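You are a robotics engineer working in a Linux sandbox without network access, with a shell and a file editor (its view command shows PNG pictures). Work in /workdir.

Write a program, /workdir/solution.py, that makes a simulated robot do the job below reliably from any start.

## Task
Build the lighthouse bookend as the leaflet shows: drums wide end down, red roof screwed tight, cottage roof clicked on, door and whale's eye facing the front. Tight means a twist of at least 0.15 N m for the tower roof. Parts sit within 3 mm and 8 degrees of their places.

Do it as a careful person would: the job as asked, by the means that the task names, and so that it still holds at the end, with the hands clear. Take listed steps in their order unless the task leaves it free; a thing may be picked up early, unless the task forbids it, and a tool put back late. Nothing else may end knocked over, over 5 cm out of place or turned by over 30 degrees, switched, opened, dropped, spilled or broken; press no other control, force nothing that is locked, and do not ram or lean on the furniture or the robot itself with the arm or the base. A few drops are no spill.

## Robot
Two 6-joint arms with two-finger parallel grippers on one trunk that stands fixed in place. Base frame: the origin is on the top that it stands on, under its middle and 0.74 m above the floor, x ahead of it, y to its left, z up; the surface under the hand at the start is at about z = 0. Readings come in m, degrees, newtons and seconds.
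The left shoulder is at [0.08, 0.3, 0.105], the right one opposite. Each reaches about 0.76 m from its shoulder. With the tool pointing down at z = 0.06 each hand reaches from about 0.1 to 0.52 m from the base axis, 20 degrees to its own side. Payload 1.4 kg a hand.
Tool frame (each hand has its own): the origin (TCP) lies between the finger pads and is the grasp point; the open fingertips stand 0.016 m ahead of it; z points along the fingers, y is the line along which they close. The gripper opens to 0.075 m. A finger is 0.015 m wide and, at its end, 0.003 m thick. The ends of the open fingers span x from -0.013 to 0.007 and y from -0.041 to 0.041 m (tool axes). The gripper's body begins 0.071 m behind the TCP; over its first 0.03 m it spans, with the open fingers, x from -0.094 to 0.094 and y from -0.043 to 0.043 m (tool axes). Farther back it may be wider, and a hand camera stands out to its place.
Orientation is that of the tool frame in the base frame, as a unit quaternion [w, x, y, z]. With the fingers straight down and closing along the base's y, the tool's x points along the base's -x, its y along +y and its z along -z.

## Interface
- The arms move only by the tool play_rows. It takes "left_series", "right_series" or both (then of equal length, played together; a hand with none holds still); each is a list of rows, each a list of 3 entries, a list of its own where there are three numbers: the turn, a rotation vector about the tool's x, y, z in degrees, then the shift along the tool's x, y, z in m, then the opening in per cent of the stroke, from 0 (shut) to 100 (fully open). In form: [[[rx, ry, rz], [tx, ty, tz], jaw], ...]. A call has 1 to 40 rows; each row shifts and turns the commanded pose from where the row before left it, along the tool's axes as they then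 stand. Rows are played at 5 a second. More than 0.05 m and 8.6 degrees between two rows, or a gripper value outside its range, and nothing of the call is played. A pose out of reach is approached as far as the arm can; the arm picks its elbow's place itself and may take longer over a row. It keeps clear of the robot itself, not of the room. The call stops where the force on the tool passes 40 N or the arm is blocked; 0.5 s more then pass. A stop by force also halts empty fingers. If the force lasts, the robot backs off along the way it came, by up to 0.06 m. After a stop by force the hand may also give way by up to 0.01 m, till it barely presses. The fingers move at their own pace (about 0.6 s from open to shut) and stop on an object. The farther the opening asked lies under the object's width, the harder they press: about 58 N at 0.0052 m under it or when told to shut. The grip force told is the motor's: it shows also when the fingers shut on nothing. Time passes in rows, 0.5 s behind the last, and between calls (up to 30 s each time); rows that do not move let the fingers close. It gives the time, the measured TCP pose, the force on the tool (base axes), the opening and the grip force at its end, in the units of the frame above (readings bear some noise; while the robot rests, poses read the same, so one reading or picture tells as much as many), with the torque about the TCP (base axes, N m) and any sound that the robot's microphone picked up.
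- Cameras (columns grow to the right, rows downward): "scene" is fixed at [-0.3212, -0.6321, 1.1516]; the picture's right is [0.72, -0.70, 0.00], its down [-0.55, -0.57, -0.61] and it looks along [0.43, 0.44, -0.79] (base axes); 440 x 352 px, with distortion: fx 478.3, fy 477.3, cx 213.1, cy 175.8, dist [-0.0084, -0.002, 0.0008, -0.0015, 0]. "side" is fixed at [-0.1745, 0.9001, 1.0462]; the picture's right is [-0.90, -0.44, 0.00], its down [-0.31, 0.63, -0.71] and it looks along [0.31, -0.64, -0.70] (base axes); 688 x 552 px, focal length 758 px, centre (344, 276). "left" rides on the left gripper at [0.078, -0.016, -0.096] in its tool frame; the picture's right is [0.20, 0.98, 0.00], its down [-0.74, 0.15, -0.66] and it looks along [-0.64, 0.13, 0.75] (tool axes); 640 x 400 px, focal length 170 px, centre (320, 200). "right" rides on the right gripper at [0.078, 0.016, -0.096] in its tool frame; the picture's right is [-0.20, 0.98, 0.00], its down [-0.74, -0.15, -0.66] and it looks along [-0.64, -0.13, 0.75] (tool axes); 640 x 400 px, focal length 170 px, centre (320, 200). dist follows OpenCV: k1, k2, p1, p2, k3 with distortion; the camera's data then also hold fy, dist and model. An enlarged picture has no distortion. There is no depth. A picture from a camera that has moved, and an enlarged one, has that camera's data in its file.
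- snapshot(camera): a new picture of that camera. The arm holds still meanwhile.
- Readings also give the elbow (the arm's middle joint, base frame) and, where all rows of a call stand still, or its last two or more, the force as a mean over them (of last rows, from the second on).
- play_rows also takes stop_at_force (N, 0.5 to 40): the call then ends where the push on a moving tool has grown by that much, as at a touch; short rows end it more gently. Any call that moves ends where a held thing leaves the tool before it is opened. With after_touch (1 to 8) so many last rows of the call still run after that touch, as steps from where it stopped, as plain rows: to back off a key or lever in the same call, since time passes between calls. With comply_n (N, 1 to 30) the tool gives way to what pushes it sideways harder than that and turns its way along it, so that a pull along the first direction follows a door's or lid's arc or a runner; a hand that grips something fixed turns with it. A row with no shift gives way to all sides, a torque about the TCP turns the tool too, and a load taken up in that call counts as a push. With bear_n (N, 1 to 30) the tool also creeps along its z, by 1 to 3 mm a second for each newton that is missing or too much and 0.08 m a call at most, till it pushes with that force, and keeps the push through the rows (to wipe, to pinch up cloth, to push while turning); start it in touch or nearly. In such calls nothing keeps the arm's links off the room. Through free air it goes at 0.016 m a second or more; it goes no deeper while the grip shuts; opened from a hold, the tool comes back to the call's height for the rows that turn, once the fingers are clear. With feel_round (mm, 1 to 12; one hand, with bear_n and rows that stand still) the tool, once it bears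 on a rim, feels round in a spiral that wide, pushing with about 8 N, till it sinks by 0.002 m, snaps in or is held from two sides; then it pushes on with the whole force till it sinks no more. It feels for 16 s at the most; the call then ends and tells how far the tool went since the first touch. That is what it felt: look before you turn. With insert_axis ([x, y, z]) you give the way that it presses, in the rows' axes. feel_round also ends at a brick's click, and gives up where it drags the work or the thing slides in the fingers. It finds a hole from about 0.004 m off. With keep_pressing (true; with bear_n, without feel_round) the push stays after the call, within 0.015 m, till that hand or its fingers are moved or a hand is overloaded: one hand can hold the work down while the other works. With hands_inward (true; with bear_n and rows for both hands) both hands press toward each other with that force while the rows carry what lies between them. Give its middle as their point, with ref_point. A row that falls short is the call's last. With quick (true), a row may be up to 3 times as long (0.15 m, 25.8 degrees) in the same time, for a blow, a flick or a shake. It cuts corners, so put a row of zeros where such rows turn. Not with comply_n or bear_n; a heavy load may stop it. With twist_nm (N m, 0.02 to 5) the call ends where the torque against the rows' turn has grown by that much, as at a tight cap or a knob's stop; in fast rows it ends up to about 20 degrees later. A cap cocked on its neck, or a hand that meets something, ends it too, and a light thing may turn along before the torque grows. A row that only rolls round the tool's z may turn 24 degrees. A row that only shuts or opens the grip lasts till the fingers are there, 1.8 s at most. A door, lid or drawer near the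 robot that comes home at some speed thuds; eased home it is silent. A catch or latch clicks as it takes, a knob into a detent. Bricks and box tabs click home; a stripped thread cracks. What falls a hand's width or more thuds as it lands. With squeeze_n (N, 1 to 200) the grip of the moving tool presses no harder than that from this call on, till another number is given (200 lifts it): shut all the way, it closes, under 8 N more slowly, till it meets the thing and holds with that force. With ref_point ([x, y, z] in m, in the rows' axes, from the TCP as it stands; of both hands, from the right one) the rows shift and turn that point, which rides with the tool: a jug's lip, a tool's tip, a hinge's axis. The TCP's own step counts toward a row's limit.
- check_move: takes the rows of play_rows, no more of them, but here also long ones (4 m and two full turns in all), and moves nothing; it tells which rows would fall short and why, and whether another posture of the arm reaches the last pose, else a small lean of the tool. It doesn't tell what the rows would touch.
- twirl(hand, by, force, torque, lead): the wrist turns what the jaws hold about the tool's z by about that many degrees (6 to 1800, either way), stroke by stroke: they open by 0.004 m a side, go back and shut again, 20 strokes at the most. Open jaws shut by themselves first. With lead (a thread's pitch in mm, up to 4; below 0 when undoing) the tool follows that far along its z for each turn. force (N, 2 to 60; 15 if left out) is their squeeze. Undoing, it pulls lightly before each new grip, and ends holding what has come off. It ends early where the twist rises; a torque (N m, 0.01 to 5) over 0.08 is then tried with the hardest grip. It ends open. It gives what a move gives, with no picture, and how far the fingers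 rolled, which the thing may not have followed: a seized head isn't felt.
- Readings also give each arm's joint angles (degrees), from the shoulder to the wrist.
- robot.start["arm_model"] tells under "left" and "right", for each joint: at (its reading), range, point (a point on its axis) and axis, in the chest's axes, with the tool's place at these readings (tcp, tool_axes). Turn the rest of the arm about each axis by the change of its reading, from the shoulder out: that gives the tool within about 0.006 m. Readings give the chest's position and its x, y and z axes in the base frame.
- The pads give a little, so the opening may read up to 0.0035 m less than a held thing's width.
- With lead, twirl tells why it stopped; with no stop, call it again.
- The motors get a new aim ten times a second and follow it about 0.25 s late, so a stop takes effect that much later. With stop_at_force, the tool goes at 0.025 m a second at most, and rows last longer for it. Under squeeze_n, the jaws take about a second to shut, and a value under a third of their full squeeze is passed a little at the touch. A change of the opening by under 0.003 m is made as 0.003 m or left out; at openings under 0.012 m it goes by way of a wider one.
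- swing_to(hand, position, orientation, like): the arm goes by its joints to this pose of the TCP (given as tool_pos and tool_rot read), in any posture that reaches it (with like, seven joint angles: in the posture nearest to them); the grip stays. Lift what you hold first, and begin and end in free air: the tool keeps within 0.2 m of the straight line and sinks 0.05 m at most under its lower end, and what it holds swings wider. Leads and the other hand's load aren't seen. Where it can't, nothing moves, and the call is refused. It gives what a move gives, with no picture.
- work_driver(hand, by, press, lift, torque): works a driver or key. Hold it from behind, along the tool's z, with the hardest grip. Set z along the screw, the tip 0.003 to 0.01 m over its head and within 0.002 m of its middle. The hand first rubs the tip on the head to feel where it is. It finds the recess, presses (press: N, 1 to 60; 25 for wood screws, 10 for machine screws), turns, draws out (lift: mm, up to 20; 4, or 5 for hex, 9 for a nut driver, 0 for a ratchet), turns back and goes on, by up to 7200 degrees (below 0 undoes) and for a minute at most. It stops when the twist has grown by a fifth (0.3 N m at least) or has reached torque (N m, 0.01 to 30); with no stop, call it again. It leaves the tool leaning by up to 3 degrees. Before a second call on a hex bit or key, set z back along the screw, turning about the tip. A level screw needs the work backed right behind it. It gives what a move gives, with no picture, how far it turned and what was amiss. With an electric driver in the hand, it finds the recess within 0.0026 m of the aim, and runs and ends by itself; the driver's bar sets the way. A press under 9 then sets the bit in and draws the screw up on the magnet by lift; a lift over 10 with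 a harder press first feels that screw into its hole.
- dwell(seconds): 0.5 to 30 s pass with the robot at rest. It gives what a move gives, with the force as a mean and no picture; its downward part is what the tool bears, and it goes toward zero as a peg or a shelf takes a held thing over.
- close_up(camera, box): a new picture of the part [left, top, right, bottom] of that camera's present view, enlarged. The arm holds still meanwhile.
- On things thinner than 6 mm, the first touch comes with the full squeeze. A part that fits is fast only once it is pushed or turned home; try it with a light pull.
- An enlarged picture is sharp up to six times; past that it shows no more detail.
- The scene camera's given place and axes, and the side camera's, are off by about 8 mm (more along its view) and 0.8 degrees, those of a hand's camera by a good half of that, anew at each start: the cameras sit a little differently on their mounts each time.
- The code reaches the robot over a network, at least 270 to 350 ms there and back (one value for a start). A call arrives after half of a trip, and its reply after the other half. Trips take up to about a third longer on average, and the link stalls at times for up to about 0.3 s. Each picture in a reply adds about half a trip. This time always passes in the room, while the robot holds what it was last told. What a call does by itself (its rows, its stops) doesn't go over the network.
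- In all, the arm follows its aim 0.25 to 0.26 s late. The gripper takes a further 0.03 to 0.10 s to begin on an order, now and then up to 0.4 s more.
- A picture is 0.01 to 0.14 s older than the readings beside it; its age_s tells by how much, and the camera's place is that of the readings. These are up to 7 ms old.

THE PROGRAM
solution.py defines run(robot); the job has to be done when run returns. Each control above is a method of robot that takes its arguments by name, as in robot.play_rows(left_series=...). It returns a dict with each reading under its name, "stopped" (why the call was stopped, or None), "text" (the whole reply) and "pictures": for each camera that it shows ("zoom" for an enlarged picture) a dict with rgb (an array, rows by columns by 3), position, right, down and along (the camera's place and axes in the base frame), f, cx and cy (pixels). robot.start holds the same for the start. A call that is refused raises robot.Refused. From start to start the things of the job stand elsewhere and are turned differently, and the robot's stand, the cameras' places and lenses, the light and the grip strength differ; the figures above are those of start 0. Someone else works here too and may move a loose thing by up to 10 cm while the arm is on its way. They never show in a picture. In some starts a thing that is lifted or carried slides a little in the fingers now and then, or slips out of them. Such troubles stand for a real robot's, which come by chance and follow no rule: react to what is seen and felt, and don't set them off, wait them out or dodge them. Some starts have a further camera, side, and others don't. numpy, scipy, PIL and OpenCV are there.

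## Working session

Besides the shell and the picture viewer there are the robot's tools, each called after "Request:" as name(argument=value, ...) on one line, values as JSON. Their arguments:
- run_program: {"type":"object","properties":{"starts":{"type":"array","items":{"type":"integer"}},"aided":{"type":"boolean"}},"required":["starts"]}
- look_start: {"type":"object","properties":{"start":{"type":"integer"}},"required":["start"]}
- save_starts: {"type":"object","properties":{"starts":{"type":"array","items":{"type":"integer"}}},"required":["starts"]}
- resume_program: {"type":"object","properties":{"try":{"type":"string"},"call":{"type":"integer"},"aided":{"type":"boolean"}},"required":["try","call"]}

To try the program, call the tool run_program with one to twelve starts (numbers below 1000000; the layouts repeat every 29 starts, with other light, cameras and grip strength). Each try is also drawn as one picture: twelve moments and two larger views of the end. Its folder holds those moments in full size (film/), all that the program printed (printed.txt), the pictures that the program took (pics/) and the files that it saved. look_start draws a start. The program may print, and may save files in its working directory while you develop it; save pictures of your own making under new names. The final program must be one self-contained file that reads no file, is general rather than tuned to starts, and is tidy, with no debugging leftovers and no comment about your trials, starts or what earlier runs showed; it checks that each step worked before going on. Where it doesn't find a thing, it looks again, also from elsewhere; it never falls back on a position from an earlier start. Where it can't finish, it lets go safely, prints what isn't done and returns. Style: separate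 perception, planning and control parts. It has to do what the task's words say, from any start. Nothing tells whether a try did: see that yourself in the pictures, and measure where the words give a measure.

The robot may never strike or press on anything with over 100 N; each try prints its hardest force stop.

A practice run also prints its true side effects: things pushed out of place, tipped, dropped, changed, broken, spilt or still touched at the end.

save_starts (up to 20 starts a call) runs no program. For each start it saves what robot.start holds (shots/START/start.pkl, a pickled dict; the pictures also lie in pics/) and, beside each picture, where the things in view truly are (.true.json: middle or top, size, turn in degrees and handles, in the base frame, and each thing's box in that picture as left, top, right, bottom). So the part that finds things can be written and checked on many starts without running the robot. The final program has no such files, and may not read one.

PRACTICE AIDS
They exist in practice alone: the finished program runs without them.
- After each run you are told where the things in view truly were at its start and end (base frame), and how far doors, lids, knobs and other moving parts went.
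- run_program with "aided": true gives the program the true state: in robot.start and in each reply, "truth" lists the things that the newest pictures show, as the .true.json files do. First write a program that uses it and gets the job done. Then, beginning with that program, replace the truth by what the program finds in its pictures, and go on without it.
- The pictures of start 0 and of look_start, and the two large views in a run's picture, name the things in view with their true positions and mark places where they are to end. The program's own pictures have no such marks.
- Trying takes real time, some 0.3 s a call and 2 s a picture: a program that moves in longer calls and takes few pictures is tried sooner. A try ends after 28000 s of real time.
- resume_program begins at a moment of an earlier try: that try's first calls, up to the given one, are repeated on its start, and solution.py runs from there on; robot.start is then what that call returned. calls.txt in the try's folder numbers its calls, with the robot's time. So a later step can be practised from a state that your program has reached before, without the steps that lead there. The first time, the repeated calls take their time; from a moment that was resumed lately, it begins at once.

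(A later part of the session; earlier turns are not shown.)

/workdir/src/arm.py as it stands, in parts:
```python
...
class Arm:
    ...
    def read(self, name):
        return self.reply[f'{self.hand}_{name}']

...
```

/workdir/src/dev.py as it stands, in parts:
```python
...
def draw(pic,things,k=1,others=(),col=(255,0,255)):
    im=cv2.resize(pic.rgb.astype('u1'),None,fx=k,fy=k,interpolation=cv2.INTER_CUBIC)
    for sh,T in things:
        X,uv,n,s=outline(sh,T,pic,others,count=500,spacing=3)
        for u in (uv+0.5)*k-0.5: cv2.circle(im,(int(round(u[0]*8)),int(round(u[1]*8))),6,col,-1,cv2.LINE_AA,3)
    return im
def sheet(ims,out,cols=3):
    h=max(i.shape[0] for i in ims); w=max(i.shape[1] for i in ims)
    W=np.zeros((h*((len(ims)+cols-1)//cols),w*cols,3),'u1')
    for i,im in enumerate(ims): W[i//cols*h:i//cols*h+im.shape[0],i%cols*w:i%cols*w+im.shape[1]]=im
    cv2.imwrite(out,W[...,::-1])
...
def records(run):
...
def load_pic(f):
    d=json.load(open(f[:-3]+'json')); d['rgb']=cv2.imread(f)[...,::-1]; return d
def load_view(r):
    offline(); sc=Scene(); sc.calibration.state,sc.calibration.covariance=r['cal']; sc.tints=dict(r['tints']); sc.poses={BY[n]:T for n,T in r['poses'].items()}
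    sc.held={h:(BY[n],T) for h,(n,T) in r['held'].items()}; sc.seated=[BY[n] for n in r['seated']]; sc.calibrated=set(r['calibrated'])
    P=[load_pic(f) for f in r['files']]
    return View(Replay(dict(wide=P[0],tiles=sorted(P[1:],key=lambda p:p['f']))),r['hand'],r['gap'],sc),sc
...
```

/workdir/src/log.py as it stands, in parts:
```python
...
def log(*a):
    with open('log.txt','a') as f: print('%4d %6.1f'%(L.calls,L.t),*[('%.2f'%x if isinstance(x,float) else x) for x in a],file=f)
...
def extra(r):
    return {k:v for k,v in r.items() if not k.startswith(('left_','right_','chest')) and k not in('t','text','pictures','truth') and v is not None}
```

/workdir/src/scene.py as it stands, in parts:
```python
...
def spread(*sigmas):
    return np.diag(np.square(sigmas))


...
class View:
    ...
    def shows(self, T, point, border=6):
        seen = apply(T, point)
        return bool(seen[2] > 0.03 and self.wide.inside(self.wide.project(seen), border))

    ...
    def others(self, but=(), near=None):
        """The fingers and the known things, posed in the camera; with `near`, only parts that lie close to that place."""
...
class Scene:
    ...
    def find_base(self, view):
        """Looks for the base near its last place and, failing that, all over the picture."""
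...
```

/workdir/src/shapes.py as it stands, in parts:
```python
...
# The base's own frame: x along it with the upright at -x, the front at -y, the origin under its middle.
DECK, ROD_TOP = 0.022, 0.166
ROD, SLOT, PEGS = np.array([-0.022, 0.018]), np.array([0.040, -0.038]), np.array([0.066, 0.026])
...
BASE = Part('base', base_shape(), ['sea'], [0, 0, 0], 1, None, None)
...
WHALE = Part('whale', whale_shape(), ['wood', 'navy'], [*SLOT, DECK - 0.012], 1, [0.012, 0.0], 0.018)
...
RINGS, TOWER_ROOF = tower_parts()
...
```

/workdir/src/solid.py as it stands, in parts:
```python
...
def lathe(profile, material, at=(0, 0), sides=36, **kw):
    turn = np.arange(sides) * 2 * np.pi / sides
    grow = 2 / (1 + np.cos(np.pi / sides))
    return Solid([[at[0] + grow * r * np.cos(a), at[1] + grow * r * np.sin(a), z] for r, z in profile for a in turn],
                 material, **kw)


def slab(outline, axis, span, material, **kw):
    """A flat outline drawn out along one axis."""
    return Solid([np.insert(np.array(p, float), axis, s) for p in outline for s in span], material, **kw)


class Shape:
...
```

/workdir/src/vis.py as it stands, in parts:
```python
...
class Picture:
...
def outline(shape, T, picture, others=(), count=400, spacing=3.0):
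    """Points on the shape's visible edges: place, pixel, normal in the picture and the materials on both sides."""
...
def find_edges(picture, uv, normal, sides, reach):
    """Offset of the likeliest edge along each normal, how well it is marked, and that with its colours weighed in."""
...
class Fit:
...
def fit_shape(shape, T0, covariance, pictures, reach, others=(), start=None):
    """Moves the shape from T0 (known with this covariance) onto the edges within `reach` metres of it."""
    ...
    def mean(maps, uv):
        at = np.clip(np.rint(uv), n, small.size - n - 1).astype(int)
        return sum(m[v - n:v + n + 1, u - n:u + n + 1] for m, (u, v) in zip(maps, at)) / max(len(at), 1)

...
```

```bash
cd /workdir/runs; grep -v -e survey -e settle -e 'in hand' -e ' look ' 013_start23/log.txt | sed 's/true [^t]*true/T/' | cut -c1-330 | head -150
```

```text
  71   88.5 found [0.53 0.67 0.63 0.75 0.67 0.66 0.68 0.61 0.57 0.57 0.72]
  71   88.5 PICK whale right 5 0 1.46
  79   99.1   at part [-0.1 0.2 0.2 deg | 0.1 0.6 -1.4 mm] [ 0.1 -0.4  1.3]
  80  101.1   gripped 11.60 22.80 [-0.0 0.1 0.2 deg | -0.3 -0.1 0.0 mm]
  86  108.3   aim 0.99 [-0.2 -0.0 -0.7 deg | 1.6 0.7 -2.0 mm] T [0.359, -0.033, 0.065] -4.0
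  92  114.9   aim 0.99 [-0.4 0.2 -0.3 deg | -0.9 -0.1 -1.0 mm] T [0.357, -0.034, 0.046] -4.0
  98  120.9   aim 0.98 [-0.2 0.0 -0.3 deg | 0.1 0.7 0.2 mm] T [0.358, -0.033, 0.047] -4.0
 101  123.2   aim 0.99 [-0.3 0.0 -0.3 deg | -0.0 0.5 0.0 mm] T [0.358, -0.033, 0.047] -4.0
 102  126.3   down True 10.00 [0.53 0.49 2.11] [ 0.1  1.  -0.3] {"right joints allow a turn about the tool's z of": [70.0, -170.0]}
 103  128.0   down True 6.00 [ 0.48 -0.12  3.54] [-0.3  0.   2. ] {"right joints allow a turn about the tool's z of": [70.0, -170.0]}
 104  146.0    extra {"right joints allow a turn about the tool's z of": [70.0, -170.0], 'the right tool went since the first touch': [0.0002, 0.0002, -0.0021]}
 104  146.0   felt [-0.24  1.5  -2.63]
 106  146.0   aim 0.99 [-0.6 0.5 -0.0 deg | 0.1 0.1 0.8 mm] T [0.358, -0.033, 0.031] -4.0
 107  148.4   opened {"right joints allow a turn about the tool's z of": [70.0, -170.0]}
 108  150.0 PICK cottage right 20 0 0.83
 116  161.0   at part [-0.3 -0.1 -0.2 deg | 0.0 0.3 1.2 mm] [-0.3 -0.2 -0.1]
 117  163.0   gripped 31.60 22.20 [-0.3 0.1 -0.2 deg | 0.3 1.3 2.2 mm]
 123  171.2   aim 0.95 [-0.2 0.9 0.0 deg | -4.3 -0.1 -1.9 mm] T [0.381, 0.029, 0.075] -4.0
 129  177.8   aim 0.94 [-0.8 0.6 -0.7 deg | -2.3 1.6 -0.4 mm] T [0.383, 0.031, 0.057] -4.0
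 135  183.8   aim 0.93 [-0.5 0.3 -0.1 deg | -0.7 -0.0 -1.1 mm] T [0.385, 0.029, 0.056] -3.0
 140  188.7   aim 0.93 [-0.4 0.3 -0.3 deg | -0.5 0.4 -1.2 mm] T [0.385, 0.029, 0.056] -3.0
 141  191.8   down True 10.00 [0.3  0.97 3.3 ] [-0.7  1.   0.7] {"right joints allow a turn about the tool's z of": [70.0, -170.0]}
 142  210.1    extra {"right joints allow a turn about the tool's z of": [70.0, -170.0], 'the right tool went since the first touch': [0.0005, -0.0001, -0.0028]}
 142  210.1   felt [ 0.77  0.2  -3.54]
 144  210.1   aim 0.95 [-0.1 -0.1 0.7 deg | 0.0 0.2 0.4 mm] T [0.386, 0.029, 0.041] -3.0
 145  212.4   opened {"right joints allow a turn about the tool's z of": [70.0, -170.0]}
 146  214.0 PICK cottage roof right 15 18 0.94
 154  225.7   at part [0.4 0.6 0.0 deg | 0.8 1.5 1.4 mm] [-0.4  0.5  2.9]
 155  227.7   gripped 49.60 23.00 [0.1 0.4 0.1 deg | 0.2 2.1 1.7 mm]
 161  235.2   aim 0.90 [2.5 -0.8 -0.8 deg | -0.5 2.3 -7.0 mm] T [0.385, 0.027, 0.086] -4.0
 164  237.9   aim 0.86 [-0.3 -0.8 -0.5 deg | 1.2 1.3 -5.1 mm] T [0.383, 0.029, 0.068] -4.0
 167  240.1   aim 0.84 [0.1 -0.8 -0.3 deg | 0.0 0.7 -4.4 mm] T [0.384, 0.03, 0.069] -4.0
 168  242.7   down True 5.00 [ 1.09 -0.1   2.14] [1.9 1.9 3.2] {"right joints allow a turn about the tool's z of": [160.0, -70.0]}
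 169  244.4   down True 1.00 [0.8  0.01 5.97] [2.5 2.3 4.8] {"right joints allow a turn about the tool's z of": [160.0, -70.0]}
 170  261.8    extra {"right joints allow a turn about the tool's z of": [160.0, -70.0], 'the right tool went since the first touch': [0.0, 0.0005, -0.0002]}
 170  261.8   felt [ 2.27 -0.83  5.11]
 172  261.8   aim 0.89 [-0.4 0.5 -0.1 deg | -0.5 0.1 7.1 mm] T [0.385, 0.03, 0.068] -3.0
 173  265.9    extra {"right joints allow a turn about the tool's z of": [160.0, -70.0], 'heard': 'snap'}
 173  265.9   pressed [  2.85   1.3  -14.28]
 174  268.0   opened {"right joints allow a turn about the tool's z of": [160.0, -70.0]}
 175  269.3    stop stopped in row 3 (right hand): the force on the tool passed its limit at 40 N (the readings are from after the stop); the commanded pose is now the measured one []
 175  269.3    extra {'stopped': 'stopped in row 3 (right hand): the force on the tool passed its limit at 40 N (the readings are from after the stop); the commanded pose is now the measured one', "right joints allow a turn about the tool's z of": [160.0, -70.0], 'stops so far': '1, the hardest at 40 N', 'stopped in row 3 (right
 175  269.3 PICK rock disc right 25 6 0.08
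 183  281.8   at part [0.2 0.1 -0.0 deg | 0.2 -1.3 -0.4 mm] [-0.7 -5.4 -0.7]
 184  283.8   gripped 54.20 22.00 [-0.0 0.0 -0.0 deg | 0.5 0.2 1.3 mm]
 191  291.9   aim 0.84 [-1.1 0.0 0.0 deg | -2.4 -4.9 -6.3 mm] T [0.291, 0.027, 0.193] 2.0
 198  298.7   aim 0.86 [-0.7 -0.1 -0.0 deg | -1.0 -0.1 1.8 mm] T [0.296, 0.028, 0.181] 2.0
 205  305.2   aim 0.85 [-0.9 -0.2 -0.0 deg | -0.6 -0.4 -0.3 mm] T [0.296, 0.028, 0.179] 2.0
 212  311.7   aim 0.85 [-0.7 -0.1 -0.0 deg | -0.5 -0.1 -1.2 mm] T [0.296, 0.027, 0.178] 2.0
 213  315.3   down True 142.00 [-1.75 -1.19  0.78] [1.5 1.5 1.7] {"right joints allow a turn about the tool's z of": [90.0, -150.0], 'stops so far': '1, the hardest at 40 N'}
 214  316.9   down True 138.00 [-1.74 -1.28  4.5 ] [0.7 1.6 2.8] {"right joints allow a turn about the tool's z of": [90.0, -150.0], 'stops so far': '1, the hardest at 40 N'}
 215  327.2    extra {"right joints allow a turn about the tool's z of": [90.0, -150.0], 'the right tool went since the first touch': [0.0009, 0.0005, -0.0744], 'stops so far': '1, the hardest at 40 N'}
 215  327.2   felt [ 0.8   0.72 63.01]
 217  327.2   aim 0.74 [1.1 0.4 -0.0 deg | -0.2 0.4 0.4 mm] T [0.297, 0.026, 0.093] -7.0
 218  330.6   opened {"right joints allow a turn about the tool's z of": [90.0, -150.0], 'stops so far': '1, the hardest at 40 N'}
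 219  333.6 PICK large red drum left 20 2 0.06
 228  348.1   at part [-0.5 -0.0 -0.0 deg | -0.4 0.6 -2.4 mm] [-0.2  0.   0.5]
 229  350.2   gripped 47.10 21.80 [-0.2 0.0 -0.1 deg | 0.4 -0.3 -0.3 mm]
 236  357.8   aim 0.92 [-2.3 -0.5 -0.0 deg | -1.5 -8.3 -4.5 mm] T [0.289, 0.027, 0.199] -168.0
 243  365.2   aim 0.94 [-0.7 0.2 0.0 deg | 1.2 -0.3 -0.4 mm] T [0.297, 0.026, 0.184] -168.0
 249  371.1   aim 0.90 [-0.8 0.4 0.0 deg | -0.3 -1.1 -1.3 mm] T [0.296, 0.027, 0.181] -168.0
 256  378.1   aim 0.93 [-0.5 -0.1 -0.0 deg | 1.2 -0.2 0.2 mm] T [0.297, 0.026, 0.184] -168.0
 257  381.6   down True 128.00 [ 0.42 -0.1  -0.59] [ 1.  -2.3  1.6] {"left joints allow a turn about the tool's z of": [120.0, -120.0], 'stops so far': '1, the hardest at 40 N'}
 258  383.5   down True 124.00 [ 0.64 -0.12 -2.08] [ 1.4 -2.   0.3] {"left joints allow a turn about the tool's z of": [120.0, -120.0], 'stops so far': '1, the hardest at 40 N'}
 259  385.3   down True 118.00 [ 1.16 -0.35 -1.26] [ 0.7 -1.5  0.6] {"left joints allow a turn about the tool's z of": [120.0, -120.0], 'stops so far': '1, the hardest at 40 N'}
 260  389.5   down True 47.55 [ 0.6  -0.72  0.69] [ 0.5 -0.8  1.2] {"left joints allow a turn about the tool's z of": [120.0, -120.0], 'stops so far': '1, the hardest at 40 N'}
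 262  389.5   aim 0.90 [-1.0 0.2 0.0 deg | -0.2 0.5 1.5 mm] T [0.297, 0.027, 0.097] -168.0
 263  391.8   opened {"left joints allow a turn about the tool's z of": [120.0, -120.0], 'stops so far': '1, the hardest at 40 N'}
 264  394.8 PICK large white drum left 25 1 0.07
 272  405.3   at part [-0.3 -0.1 0.1 deg | -0.1 0.5 -2.4 mm] [-0.9 -0.6  1.7]
 273  407.6   gripped 40.80 22.80 [-0.2 -0.1 0.2 deg | 1.0 0.1 -1.0 mm]
 280  414.7   aim 0.83 [-0.4 0.6 0.0 deg | 0.6 0.4 -4.3 mm] T [0.297, 0.027, 0.201] -176.0
 287  421.6   aim 0.80 [-0.5 0.5 0.0 deg | 0.2 -0.7 1.2 mm] T [0.296, 0.027, 0.185] -176.0
 291  425.0   aim 0.80 [-0.4 0.6 0.0 deg | -0.2 0.1 -2.0 mm] T [0.296, 0.028, 0.182] -176.0
 292  429.2   down True 104.00 [-0.52 -0.62  0.14] [ 2.6 -1.3  2.3] {"left joints allow a turn about the tool's z of": [140.0, -100.0], 'stops so far': '1, the hardest at 40 N'}
 293  430.8   down True 100.00 [-0.03 -1.04  1.28] [ 2.  -0.6  1.8] {"left joints allow a turn about the tool's z of": [140.0, -100.0], 'stops so far': '1, the hardest at 40 N'}
 294  432.7   down True 94.00 [ 0.39 -0.75  0.9 ] [ 1.8 -1.9  1.2] {"left joints allow a turn about the tool's z of": [140.0, -100.0], 'stops so far': '1, the hardest at 40 N'}
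 295  436.9   down True 21.51 [ 0.11 -1.52  1.87] [ 1.5 -1.2  0.8] {"left joints allow a turn about the tool's z of": [140.0, -100.0], 'stops so far': '1, the hardest at 40 N'}
 297  436.9   aim 0.82 [0.2 -0.8 0.0 deg | 0.8 0.2 2.9 mm] T [0.297, 0.027, 0.096] -176.0
 298  439.7   opened {"left joints allow a turn about the tool's z of": [140.0, -100.0], 'stops so far': '1, the hardest at 40 N'}
 299  442.7 PICK small red drum left 20 0 0.06
 307  452.9   at part [-0.2 -0.0 0.1 deg | -0.5 -0.7 -0.8 mm] [ 0.3 -0.7  0.8]
 308  455.0   gripped 38.90 22.20 [-0.0 0.0 0.2 deg | 0.2 -0.6 0.5 mm]
 315  461.8   aim 0.78 [-0.1 0.4 0.0 deg | -6.1 -0.2 3.1 mm] T [0.292, 0.029, 0.202] -140.0
 319  466.0   aim 0.95 [-0.0 1.0 0.0 deg | 1.6 -1.9 -5.2 mm] T [0.296, 0.024, 0.177] -140.0
 325  471.7   aim 0.77 [-0.1 -0.0 -0.0 deg | -1.4 1.7 2.4 mm] T [0.297, 0.027, 0.181] -140.0
 330  476.4   aim 0.77 [-0.1 0.0 0.0 deg | 0.1 1.4 0.2 mm] T [0.298, 0.026, 0.179] -140.0
 331  480.7   down True 80.00 [-0.32  0.05  3.97] [ 1.1 -1.2  3.7] {"left joints allow a turn about the tool's z of": [120.0, -120.0], 'stops so far': '1, the hardest at 40 N'}
 332  490.1    extra {"left joints allow a turn about the tool's z of": [120.0, -120.0], 'the left tool went since the first touch': [0.0005, -0.0001, -0.0774], 'stops so far': '1, the hardest at 40 N'}
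 332  490.1   felt [-0.69  0.26  5.01]
 334  490.1   aim 0.86 [0.5 0.8 -0.0 deg | -1.0 0.6 3.2 mm] T [0.298, 0.026, 0.096] -140.0
 335  492.5   opened {"left joints allow a turn about the tool's z of": [120.0, -120.0], 'stops so far': '1, the hardest at 40 N'}
 336  495.6 PICK small white drum left 20 2 0.05
 344  506.6   at part [0.1 0.0 0.0 deg | 0.3 -0.3 0.0 mm] [-0.6  0.   0. ]
 345  508.7   gripped 35.20 21.80 [0.2 -0.1 -0.0 deg | 0.6 -0.3 0.1 mm]
 352  516.2   aim 0.92 [-0.2 0.4 0.0 deg | -1.1 -5.2 -2.1 mm] T [0.291, 0.027, 0.2] -71.0
 359  523.9   aim 0.93 [0.0 0.2 -0.0 deg | -0.5 1.0 -1.1 mm] T [0.297, 0.028, 0.18] -71.0
 365  529.4   aim 0.94 [-0.0 0.2 0.0 deg | -0.6 0.9 -1.2 mm] T [0.297, 0.028, 0.18] -71.0
 370  533.6   aim 0.96 [0.0 0.2 -0.0 deg | -0.2 1.0 -2.6 mm] T [0.297, 0.028, 0.179] -71.0
 371  537.3   down True 60.00 [-0.29  0.26  0.93] [ 1.6 -0.7  1.2] {"left joints allow a turn about the tool's z of": [120.0, -120.0], 'stops so far': '1, the hardest at 40 N'}
 372  539.1   down True 56.00 [0.52 0.14 0.24] [ 1.5 -1.9  0.6] {"left joints allow a turn about the tool's z of": [120.0, -120.0], 'stops so far': '1, the hardest at 40 N'}
 373  541.0   down True 50.00 [ 0.12 -0.69  0.35] [ 2.2 -0.6  1.9] {"left joints allow a turn about the tool's z of": [120.0, -120.0], 'stops so far': '1, the hardest at 40 N'}
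 374  544.2   down True 0.00 [ 0.67 -0.45  2.24] [ 0.9 -0.6  3.3] {"left joints allow a turn about the tool's z of": [120.0, -120.0], 'stops so far': '1, the hardest at 40 N'}
 377  544.2   aim 0.92 [0.2 0.9 -0.0 deg | -1.3 -0.4 8.0 mm] T [0.297, 0.027, 0.116] -71.0
 378  547.5   opened {"left joints allow a turn about the tool's z of": [120.0, -120.0], 'stops so far': '1, the hardest at 40 N'}
 379  550.1 PICK gallery disc left 20 22 0.07
 387  560.6   at part [0.1 -0.1 0.3 deg | -0.1 0.5 -0.4 mm] [0.1 0.4 1.4]
 388  562.6   gripped 45.10 21.80 [-0.2 -0.1 0.0 deg | -0.4 0.5 -0.3 mm]
 395  569.9   aim 0.75 [-0.2 0.4 0.0 deg | -3.0 3.1 0.8 mm] T [0.294, 0.029, 0.196] 5.0
 399  574.1   aim 0.93 [0.0 0.9 -0.0 deg | 0.4 -2.7 -6.7 mm] T [0.296, 0.025, 0.171] 5.0
 405  580.0   aim 0.78 [-0.3 -0.1 -0.0 deg | -1.5 1.3 3.3 mm] T [0.295, 0.027, 0.178] 5.0
 409  583.9   aim 0.78 [-0.5 -0.4 -0.0 deg | 0.8 -0.1 1.8 mm] T [0.297, 0.025, 0.176] 5.0
 410  588.5   down True 40.00 [-0.    0.24 -1.37] [ 0.5 -0.6  0.7] {"left joints allow a turn about the tool's z of": [120.0, -120.0], 'stops so far': '1, the hardest at 40 N'}
 411  590.1   down True 36.00 [-0.09 -0.18 -2.76] [-0.2 -0.3  1.6] {"left joints allow a turn about the tool's z of": [120.0, -120.0], 'stops so far': '1, the hardest at 40 N'}
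 412  592.1   down True 30.00 [ 0.33  0.09 -1.14] [ 0.8 -0.4  0.2] {"left joints allow a turn about the tool's z of": [120.0, -120.0], 'stops so far': '1, the hardest at 40 N'}
 413  594.5   down True 0.00 [ 0.22 -0.21  3.99] [ 1.3 -1.3  6.4] {"left joints allow a turn about the tool's z of": [120.0, -120.0], 'stops so far': '1, the hardest at 40 N'}
 414  611.8    extra {"left joints allow a turn about the tool's z of": [120.0, -120.0], 'the left tool went since the first touch': [0.0013, -0.0009, -0.0059], 'stops so far': '1, the hardest at 40 N'}
 414  611.8   felt [ 2.77  0.13 -2.23]
 417  611.8   aim 0.88 [-5.0 -8.2 -0.4 deg | 2.5 -1.2 4.1 mm] T [0.298, 0.026, 0.131] 5.0
 418  614.9   opened {"left joints allow a turn about the tool's z of": [120.0, -120.0], 'stops so far': '1, the hardest at 40 N'}
 419  617.2 PICK lantern drum left 20 0 0.05
 427  628.6   at part [-0.1 -0.0 -0.2 deg | -0.6 2.7 -0.9 mm] [-0.1  0.1  0.8]
 428  630.6   gripped 24.80 20.70 [-0.1 -0.0 -0.0 deg | 0.0 2.1 1.1 mm]
 435  637.7   aim 0.78 [-0.4 -1.3 -0.0 deg | -4.0 3.0 -0.4 mm] T [0.296, 0.03, 0.199] 132.0
 441  644.3   aim 0.95 [-0.2 -0.2 -0.0 deg | 1.6 -1.0 -3.6 mm] T [0.296, 0.026, 0.179] 132.0
 446  649.1   aim 0.90 [-0.2 0.0 0.0 deg | -0.1 -0.9 -0.3 mm] T [0.295, 0.027, 0.182] 132.0
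 452  655.1   aim 0.93 [-0.1 -0.0 -0.0 deg | -0.0 0.4 -0.6 mm] T [0.296, 0.028, 0.182] 132.0
 453  659.2   down True 29.00 [ 0.42 -0.43 -0.83] [ 0.2 -0.9 -0.1] {"left joints allow a turn about the tool's z of": [120.0, -120.0], 'stops so far': '1, the hardest at 40 N'}
 454  660.9   down True 25.00 [ 1.13 -0.86 -0.61] [ 1.1 -0.7  1.2] {"left joints allow a turn about the tool's z of": [120.0, -120.0], 'stops so far': '1, the hardest at 40 N'}
 455  662.7   down True 19.00 [ 1.75 -1.19 -0.91] [ 0.6 -1.2  1.8] {"left joints allow a turn about the tool's z of": [120.0, -120.0], 'stops so far': '1, the hardest at 40 N'}
 456  664.7   down True 0.00 [ 1.42 -1.27  0.84] [ 1.  -2.1  1.7] {"left joints allow a turn about the tool's z of": [120.0, -120.0], 'stops so far': '1, the hardest at 40 N'}
 459  664.7   aim 0.90 [-0.1 0.2 0.0 deg | 1.2 0.5 2.3 mm] T [0.298, 0.027, 0.147] 132.0
 460  667.7   opened {"left joints allow a turn about the tool's z of": [120.0, -120.0], 'stops so far': '1, the hardest at 40 N'}
 461  669.7 PICK tower roof left 20 1 0.03
 469  681.0   at part [-0.1 -0.1 0.0 deg | -1.4 0.1 -1.7 mm] [-0.4  0.   0.8]
 470  683.2   gripped 31.60 22.10 [-0.1 0.0 0.0 deg | 0.4 -0.1 0.1 mm]
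 477  690.7   aim 0.80 [-0.0 0.1 0.0 deg | -3.1 -1.0 0.4 mm] T [0.294, 0.028, 0.205] -74.0
 484  697.7   aim 0.94 [-0.2 0.9 0.0 deg | 1.9 -0.1 -4.0 mm] T [0.297, 0.026, 0.183] -74.0
 489  702.4   aim 0.82 [-0.1 0.4 0.0 deg | -2.4 0.9 0.8 mm] T [0.296, 0.028, 0.185] -74.0
 496  709.0   aim 0.79 [0.0 -0.0 0.0 deg | -0.1 1.1 -0.6 mm] T [0.297, 0.026, 0.184] -74.0
 497  713.3   down True 9.00 [ 0.21 -1.06  3.6 ] [ 1.2 -0.7  2.9] {"left joints allow a turn about the tool's z of": [120.0, -120.0], 'stops so far': '1, the hardest at 40 N'}
 498  731.3    extra {"left joints allow a turn about the tool's z of": [120.0, -120.0], 'the left tool went since the first touch': [0.0004, -0.0005, -0.0035], 'stops so far': '1, the hardest at 40 N'}
 498  731.3   felt [2.02 1.25 3.43]
 501  731.3   aim 0.89 [3.5 -10.3 0.3 deg | 6.3 1.6 4.2 mm] T [0.297, 0.026, 0.176] -84.0
```

View /workdir/runs/013_start23/film.png

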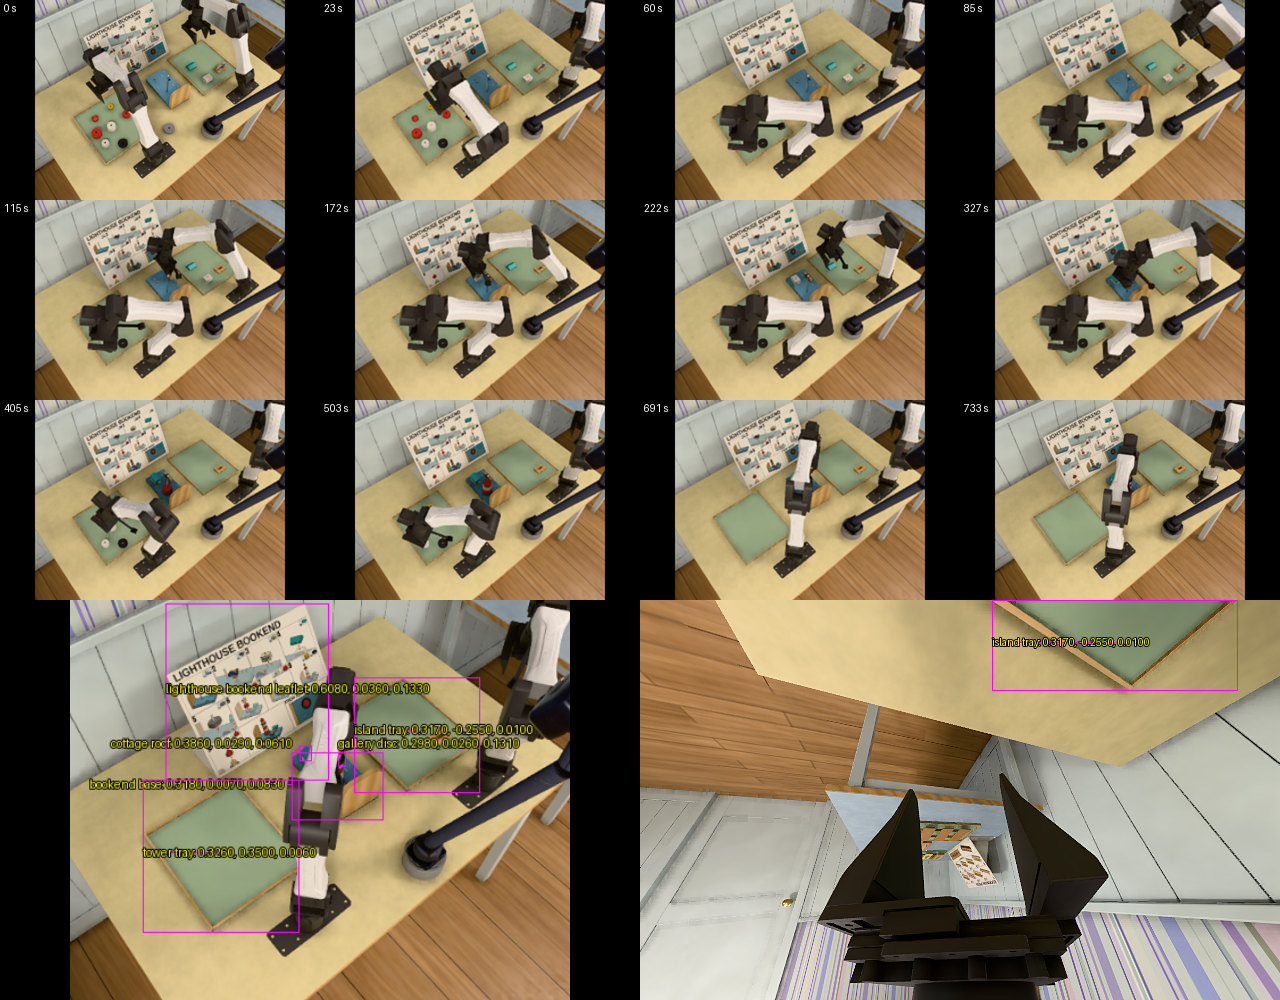

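```bash
cd /workdir; sed -i "s/and v is not None}/and v is not None and 'joints allow' not in k and 'stop' not in k}/" src/log.py; cat > lg <<'E'
#!/bin/bash
# lg RUN [from to]
f=$(ls -d /workdir/runs/$1*)/log.txt
awk -v a=${2:-0} -v b=${3:-99999} '$1>=a && $1<=b' $f | sed -e 's/true [^t]*true/T/' -e 's/{"[a-z]* joints allow[^]]*]/{/' -e 's/  */ /g' | cut -c1-${W:-200}
E
chmod +x lg; ./lg 013_start12 | grep -v -e settle -e survey | awk '/PICK cottage l/,/PICK rock/'; ls runs/013_start12/d*roof* runs/013_start23/d*roof* | tr '\n' ' '
```

```text
 113 143.5 PICK cottage left 5 18 0.86
 117 154.1 look cottage 0.99 [-0.0 0.9 179.9 deg | 0.2 -0.5 3.6 mm]
 120 162.7 look cottage 0.99 [0.5 0.0 0.5 deg | 1.3 -1.1 0.2 mm]
 122 166.8 at part [0.2 -0.1 0.6 deg | 0.5 -0.4 -2.3 mm] [-1.8 1.2 -0.2]
 123 169.1 gripped 43.70 22.50 [0.2 -0.1 0.4 deg | 0.9 0.3 0.0 mm]
 126 171.2 in hand 0.96 0.96 0.95 [1.8 -0.0 0.0 deg | 0.1 -0.1 0.3 mm]
 129 177.2 in hand 0.94 0.94 0.99 [0.2 0.1 -0.1 deg | -0.1 0.1 0.0 mm]
 130 177.2 aim 0.86 [-0.4 0.0 -0.3 deg | 0.2 -2.5 0.3 mm] T [0.325, 0.304, 0.077] 97.0
 136 184.1 in hand 0.94 0.94 0.99 [-0.0 0.1 -0.0 deg | -0.0 0.0 0.0 mm]
 136 184.1 aim 0.90 [-0.0 -0.0 -0.1 deg | 0.8 1.4 -0.9 mm] T [0.321, 0.304, 0.056] 98.0
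 140 187.6 in hand 0.94 0.94 0.99 [-0.0 0.0 -0.0 deg | 0.0 0.0 0.0 mm]
 140 187.6 aim 0.90 [0.1 0.1 -0.2 deg | 0.4 -0.1 -1.9 mm] T [0.323, 0.304, 0.055] 98.0
 141 190.5 down True 10.00 [2.39 0.08 2.86] [0.2 0.2 2. ] {}
 142 192.1 down True 6.00 [ 2.39 -0.02 6.66] [1.6 0.9 5.5] {}
 143 209.3 extra {, 'the left tool went since the first touch': [0.0003, -0.0001, -0.0001]}
 143 209.3 felt [ 2.73 -0.62 12.41]
 145 209.3 in hand 0.94 0.94 0.98 [0.5 -0.1 0.0 deg | 0.0 0.2 0.1 mm]
 145 209.3 aim 0.91 [-0.9 -0.1 -0.4 deg | -0.1 -2.9 12.5 mm] T [0.325, 0.304, 0.053] 97.0
 146 211.5 opened {}
 147 213.1 PICK cottage roof left 5 18 0.88
 150 218.3 look cottage roof 1.00 [-0.3 0.2 0.3 deg | 0.6 -0.1 2.7 mm]
 153 220.8 look cottage roof 0.98 [0.5 1.0 -0.4 deg | 0.1 0.3 1.4 mm]
 155 224.8 at part [0.2 -0.4 -0.0 deg | -1.5 -1.3 -4.9 mm] [ 0. -0.7 0.7]
 156 226.8 gripped 49.60 22.40 [0.0 -0.3 0.0 deg | -0.9 -1.1 -1.6 mm]
 159 229.0 in hand 0.99 0.99 0.98 [-0.2 0.7 0.3 deg | -1.4 -0.7 0.4 mm]
 162 234.9 in hand 0.96 0.96 0.99 [0.3 0.6 -0.5 deg | -0.3 0.4 0.4 mm]
 163 234.9 aim 0.85 [-0.3 0.8 -0.7 deg | -1.6 -1.6 3.2 mm] T [0.325, 0.302, 0.094] -82.0
 167 239.4 in hand 0.97 0.97 0.99 [-0.1 0.3 -0.2 deg | -0.2 0.0 0.0 mm]
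 167 239.4 aim 0.86 [0.2 0.7 -0.6 deg | -0.3 0.3 -0.7 mm] T [0.323, 0.303, 0.071] -82.0
 168 242.4 down True 5.00 [ 0.36 -0.26 3.04] [ 0.9 -0.7 4.3] {}
 169 259.8 extra {, 'the left tool went since the first touch': [0.0004, 0.0004, -0.0043]}
 169 259.8 felt [ 1.39 -0.76 2.8 ]
 171 259.8 in hand 0.54 0.54 0.96 [-0.5 -1.6 0.4 deg | 0.5 -0.1 -2.0 mm]
 171 259.8 aim 0.89 [0.1 0.5 0.2 deg | -0.2 -0.7 0.9 mm] T [0.324, 0.303, 0.063] -82.0
 172 263.6 extra {}
 172 263.6 pressed [ 8.76 2.03 -23.77]
 173 265.2 opened {}
 174 266.8 PICK rock disc left 20 0 0.05
runs/013_start12/d025_look_cottage_roof.jpg runs/013_start12/d026_look_cottage_roof.jpg runs/013_start12/d027_held_cottage_roof.jpg runs/013_start12/d028_held_cottage_roof.jpg runs/013_start12/d030_held_cottage_roof.jpg runs/013_start12/d032_held_cottage_roof.jpg runs/013_start12/d103_look_tower_roof.jpg runs/013_start12/d104_look_tower_roof.jpg runs/013_start12/d105_held_tower_roof.jpg runs/013_start12/d106_held_tower_roof.jpg runs/013_start12/d108_held_tower_roof.jpg runs/013_start12/d110_held_tower_roof.jpg runs/013_start12/d112_held_tower_roof.jpg runs/013_start12/d114_held_tower_roof.jpg runs/013_start23/d027_look_cottage_roof.jpg runs/013_start23/d028_look_cottage_roof.jpg runs/013_start23/d029_held_cottage_roof.jpg runs/013_start23/d030_held_cottage_roof.jpg runs/013_start23/d032_held_cottage_roof.jpg runs/013_start23/d034_held_cottage_roof.jpg runs/013_start23/d036_held_cottage_roof.jpg runs/013_start23/d127_look_tower_roof.jpg runs/013_start23/d128_look_tower_roof.jpg runs/013_start23/d129_held_tower_roof.jpg runs/013_start23/d130_held_tower_roof.jpg runs/013_start23/d132_held_tower_roof.jpg runs/013_start23/d134_held_tower_roof.jpg runs/013_start23/d136_held_tower_roof.jpg runs/013_start23/d138_held_tower_roof.jpg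 
```

```bash
cd /workdir; cat > cal_base2.py <<'E'
import sys; sys.path.insert(0,'src')
from dev import *
P=dict(deck=24,plate=4,hx=112,hy=60,ux=96,uh=132,ur=33,uy=60,rx=-22,ry=18,rr=4,sx=40,sy=-38,sa=12.2,sb=6.2,px=66,py=26,pd=12,ph=12,pr=3,pex=112,pey=60)
def mk(p):
    g={k:v*MM for k,v in p.items()}; D=g['deck']
    arc=[(s*(g['uy']-g['ur']+g['ur']*np.cos(a)),g['uh']-g['ur']+g['ur']*np.sin(a)) for s in(-1,1) for a in np.linspace(0,np.pi/2,7)]
    return Shape([box((-g['ux'],g['hx']),(-g['hy'],g['hy']),(g['plate'],D),'sea'),box((-.112,g['pex']),(-g['pey'],g['pey']),(0,g['plate']),'plain'),
      slab(arc+[(-g['uy'],g['plate']),(g['uy'],g['plate'])],0,(-.112,-g['ux']),'wood'),
      lathe([(g['rr'],D),(g['rr'],ROD_TOP-.003),(.002,ROD_TOP-.0005)],'plain',(g['rx'],g['ry']),20),
      box((g['sx']-g['sa'],g['sx']+g['sa']),(g['sy']-g['sb'],g['sy']+g['sb']),(D,D+5e-5),'plain',decal=UP),
      *[lathe([(g['pr'],D),(g['pr'],D+g['ph'])],'wood',(g['px']+d*g['pd'],g['py']),20) for d in(-1,1)]])
V=[]
for run in ('013_start12','013_start23'):
    for r in records(run):
        if len(r['seated'])>0 or 'base' not in r['poses']: continue
        v,sc=load_view(r)
        T=inv(v.camera)@sc.poses[BASE]
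        if not v.shows(T,[0,0,.02]): continue
        f=sc.find_base(v)
        if f: V.append((v.last,f.T,v.others(but=[BASE])))
        if f and r['held']: V.append((Picture(*[(d['rgb'],d['f'],[d['cx']-.5,d['cy']-.5]) for d in [load_pic(r['files'][1])]][0],v.wide.tint),f.T,v.others(but=[BASE])))
print(len(V))
S=mk(P); ims=[]
for pic,T,o in V:
    f=fit_shape(S,T,spread(.02,.02,.02,.005,.005,.005),[pic],.003,o); ims.append((np.linalg.norm(T[:3,3]),draw(pic,[(S,f.T)],1,o),f.quality))
print([(round(a,2),round(c,2)) for a,b,c in ims])
pickle.dump(V,open('tmp/V.pkl','wb'))
sheet([ims[i][1] for i in np.linspace(0,len(ims)-1,9).astype(int)],'tmp/o.png',3)
E
python cal_base2.py
```

```text
33
[(np.float64(0.4), 0.91), (np.float64(0.43), 0.83), (np.float64(0.48), 0.88), (np.float64(0.38), 0.76), (np.float64(0.18), 0.93), (np.float64(0.18), 0.9), (np.float64(0.16), 0.99), (np.float64(0.16), 0.89), (np.float64(0.16), 0.99), (np.float64(0.16), 0.91), (np.float64(0.16), 0.98), (np.float64(0.16), 0.91), (np.float64(0.15), 0.99), (np.float64(0.15), 0.88), (np.float64(0.44), 0.84), (np.float64(0.39), 0.86), (np.float64(0.63), 0.81), (np.float64(0.45), 0.75), (np.float64(0.45), 0.78), (np.float64(0.44), 0.81), (np.float64(0.38), 0.95), (np.float64(0.63), 0.89), (np.float64(0.44), 0.78), (np.float64(0.17), 0.99), (np.float64(0.17), 0.95), (np.float64(0.15), 0.99), (np.float64(0.15), 0.93), (np.float64(0.15), 0.98), (np.float64(0.15), 0.93), (np.float64(0.15), 0.99), (np.float64(0.15), 0.93), (np.float64(0.13), 0.97), (np.float64(0.13), 0.87)]
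```

View /workdir/tmp/o.png

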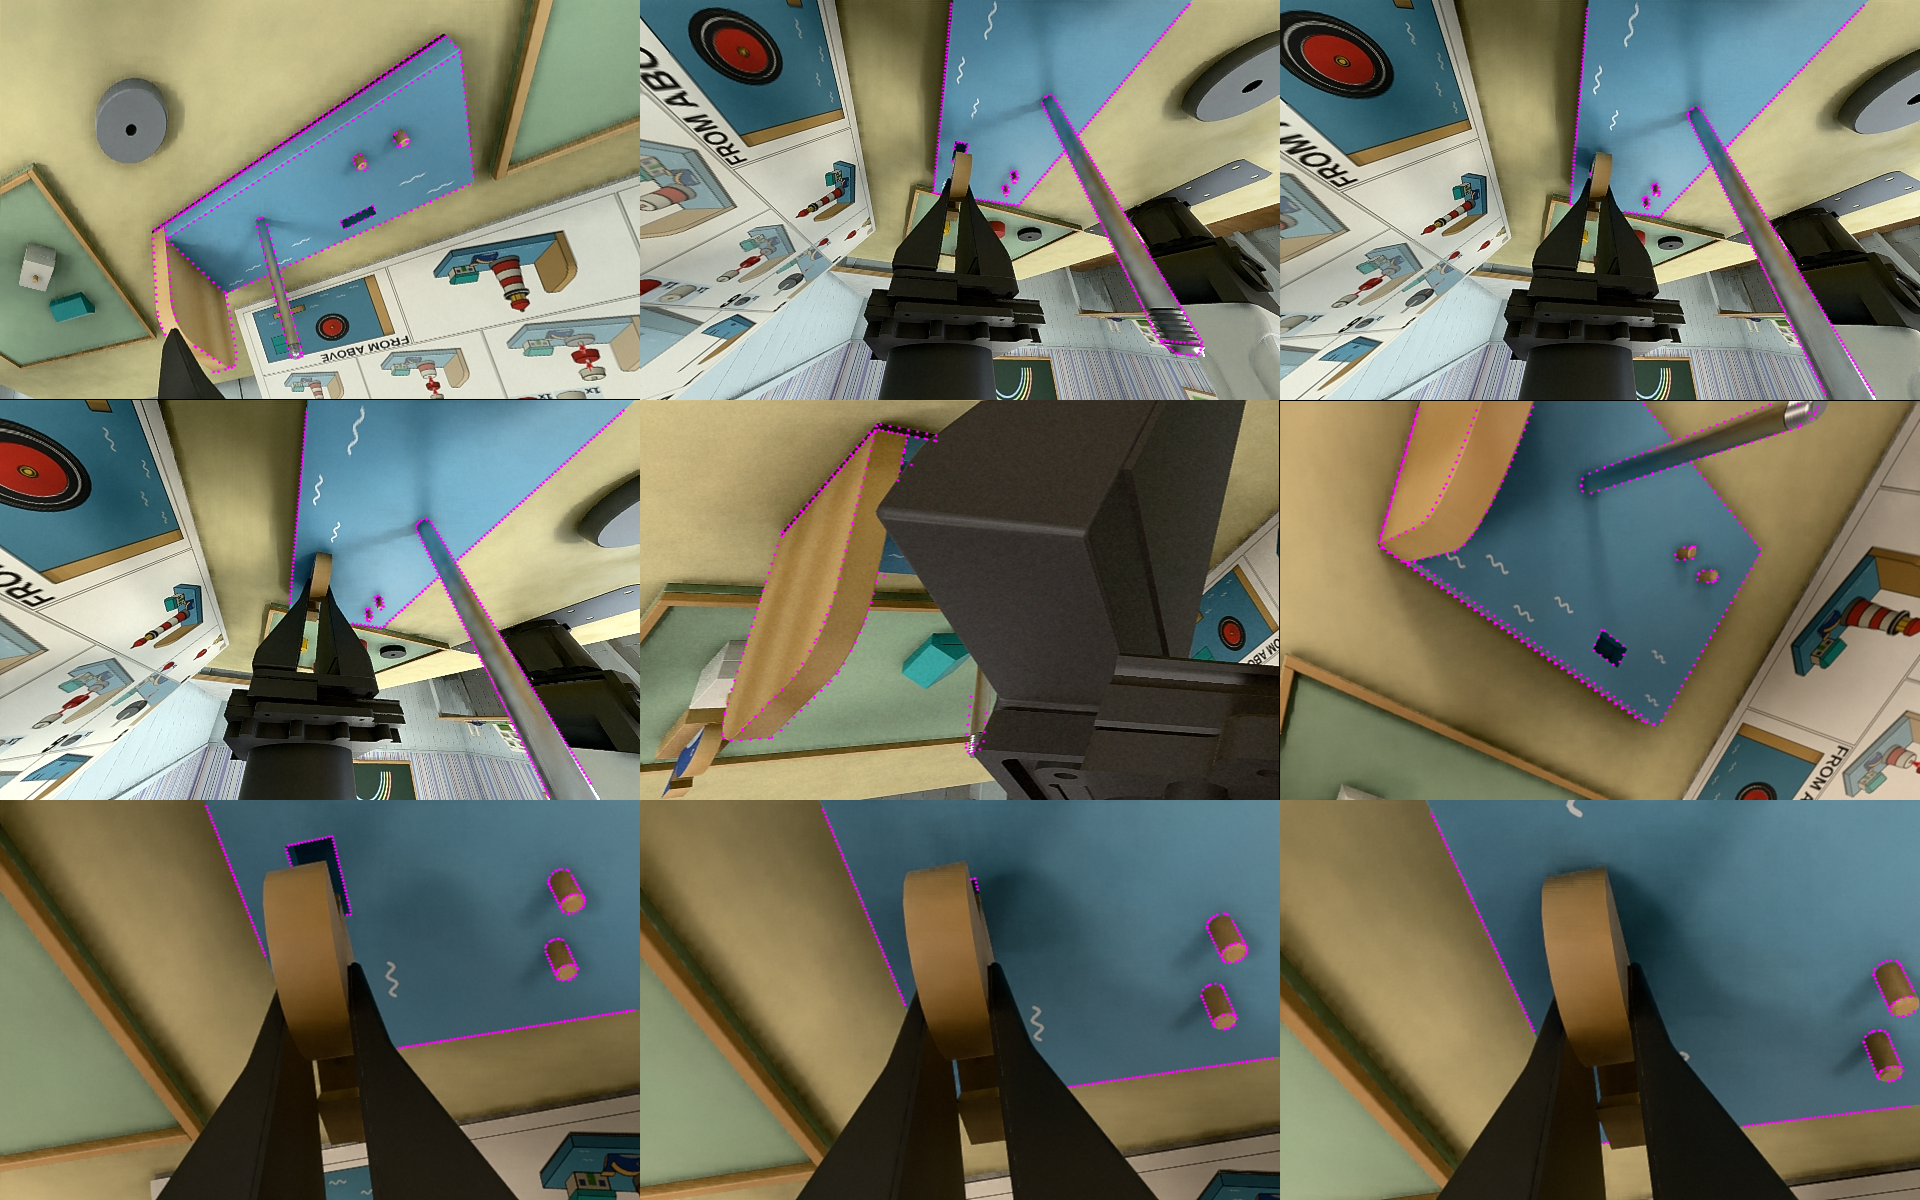

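```bash
cd /workdir; sed -i 's/^DECK, ROD_TOP = 0.022/DECK, ROD_TOP = 0.024/' src/shapes.py; python - <<'E'
s=open('cal_base2.py').read()
s=s[:s.index('V=[]')].replace("uy=60,","uy=60,rt=166,rc=3,rq=2,").replace("(g['rr'],ROD_TOP-.003),(.002,ROD_TOP-.0005)","(g['rr'],g['rt']-g['rc']),(g['rq'],g['rt'])")+'''
V=pickle.load(open('tmp/V.pkl','rb'))[::2]
for run in ('013_start12','013_start23'):
    for r in [r for r in records(run) if len(r['seated']) in (3,4) and r['held']][1::3]:
        v,sc=load_view(r); sc.seated=[p for p in sc.seated if run[-2:]=='23' or p is WHALE or p in RINGS]; f=sc.find_base(v)
        if f: V+=[(v.last,f.T,v.others(but=[BASE])),(Picture(*[(d['rgb'],d['f'],[d['cx']-.5,d['cy']-.5]) for d in [load_pic(r['files'][1])]][0],v.wide.tint),f.T,v.others(but=[BASE]))]
def score(p,keep=False):
    S=mk(p); t=0
    for i,(pic,T,o) in enumerate(V):
        f=fit_shape(S,T,spread(.02,.02,.02,.005,.005,.005),[pic],.0003,o)
        X,uv,n,sd=outline(S,f.T,pic,o,count=900,spacing=2)
        if len(X)<5: continue
        off,mark,w=find_edges(pic,uv,n,sd,np.full(len(X),3.0)); t+=np.mean(np.exp(-off**2/2/.7**2)*(mark>.25))
        if keep: V[i]=(pic,f.T,o)
    return t/len(V)
print(len(V),score(P,True))
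for k,st in eval(sys.argv[1]).items():
    xs=P[k]+st*np.arange(-2,3); ys=[score({**P,k:x}) for x in xs]; print(k,xs,np.array(ys)*100,flush=True); P[k]=xs[np.argmax(ys)]; score(P,True)
'''
open('cal_base3.py','w').write(s)
E
export OMP_NUM_THREADS=1; (python cal_base3.py "dict(uh=1,ur=2,ux=.5,uy=.4,plate=.5,pex=.5,pey=.4,deck=.4,hx=.3)" > tmp/a.txt 2>&1 & python cal_base3.py "dict(rx=.3,ry=.3,rr=.1,rt=.5,sa=.25,sb=.25,ph=.5,pr=.15,px=.3,py=.3,sx=.3,sy=.3)" > tmp/b.txt 2>&1; wait); cat tmp/a.txt tmp/b.txt
```

```text
29 0.7499117497969559
uh [130 131 132 133 134] [79.96 80.76 79.88 79.61 77.97]
ur [29 31 33 35 37] [81.18 81.79 80.82 80.74 79.89]
ux [95.  95.5 96.  96.5 97. ] [77.81 79.81 82.01 82.86 80.83]
uy [59.2 59.6 60.  60.4 60.8] [81.81 82.42 82.77 82.92 82.34]
plate [3.  3.5 4.  4.5 5. ] [79.99 81.63 82.9  83.31 83.07]
pex [111.  111.5 112.  112.5 113. ] [83.1  83.29 83.27 83.42 83.07]
pey [59.2 59.6 60.  60.4 60.8] [82.27 82.64 83.4  81.53 78.96]
deck [23.2 23.6 24.  24.4 24.8] [83.99 83.95 83.39 82.86 82.22]
hx [111.4 111.7 112.  112.3 112.6] [83.24 83.4  83.95 84.28 84.35]
29 0.7499117497969559
rx [-22.6 -22.3 -22.  -21.7 -21.4] [78.45 79.2  79.88 80.17 78.81]
ry [17.4 17.7 18.  18.3 18.6] [78.38 80.38 80.67 80.42 76.06]
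rr [3.8 3.9 4.  4.1 4.2] [79.52 80.38 80.92 79.53 77.4 ]
rt [165.  165.5 166.  166.5 167. ] [80.55 80.73 80.9  80.81 80.66]
sa [11.7  11.95 12.2  12.45 12.7 ] [81.07 81.03 80.86 80.84 80.53]
sb [5.7  5.95 6.2  6.45 6.7 ] [80.61 80.61 81.01 80.72 80.31]
ph [11.  11.5 12.  12.5 13. ] [82.02 81.69 81.   80.59 80.13]
pr [2.7  2.85 3.   3.15 3.3 ] [80.21 81.69 82.23 80.91 79.83]
px [65.4 65.7 66.  66.3 66.6] [81.39 81.67 82.15 82.98 83.22]
py [25.4 25.7 26.  26.3 26.6] [82.79 83.17 83.21 82.97 82.51]
sx [39.4 39.7 40.  40.3 40.6] [82.97 83.19 83.25 83.18 83.09]
sy [-38.6 -38.3 -38.  -37.7 -37.4] [82.86 83.03 83.18 82.49 82.1 ]
```

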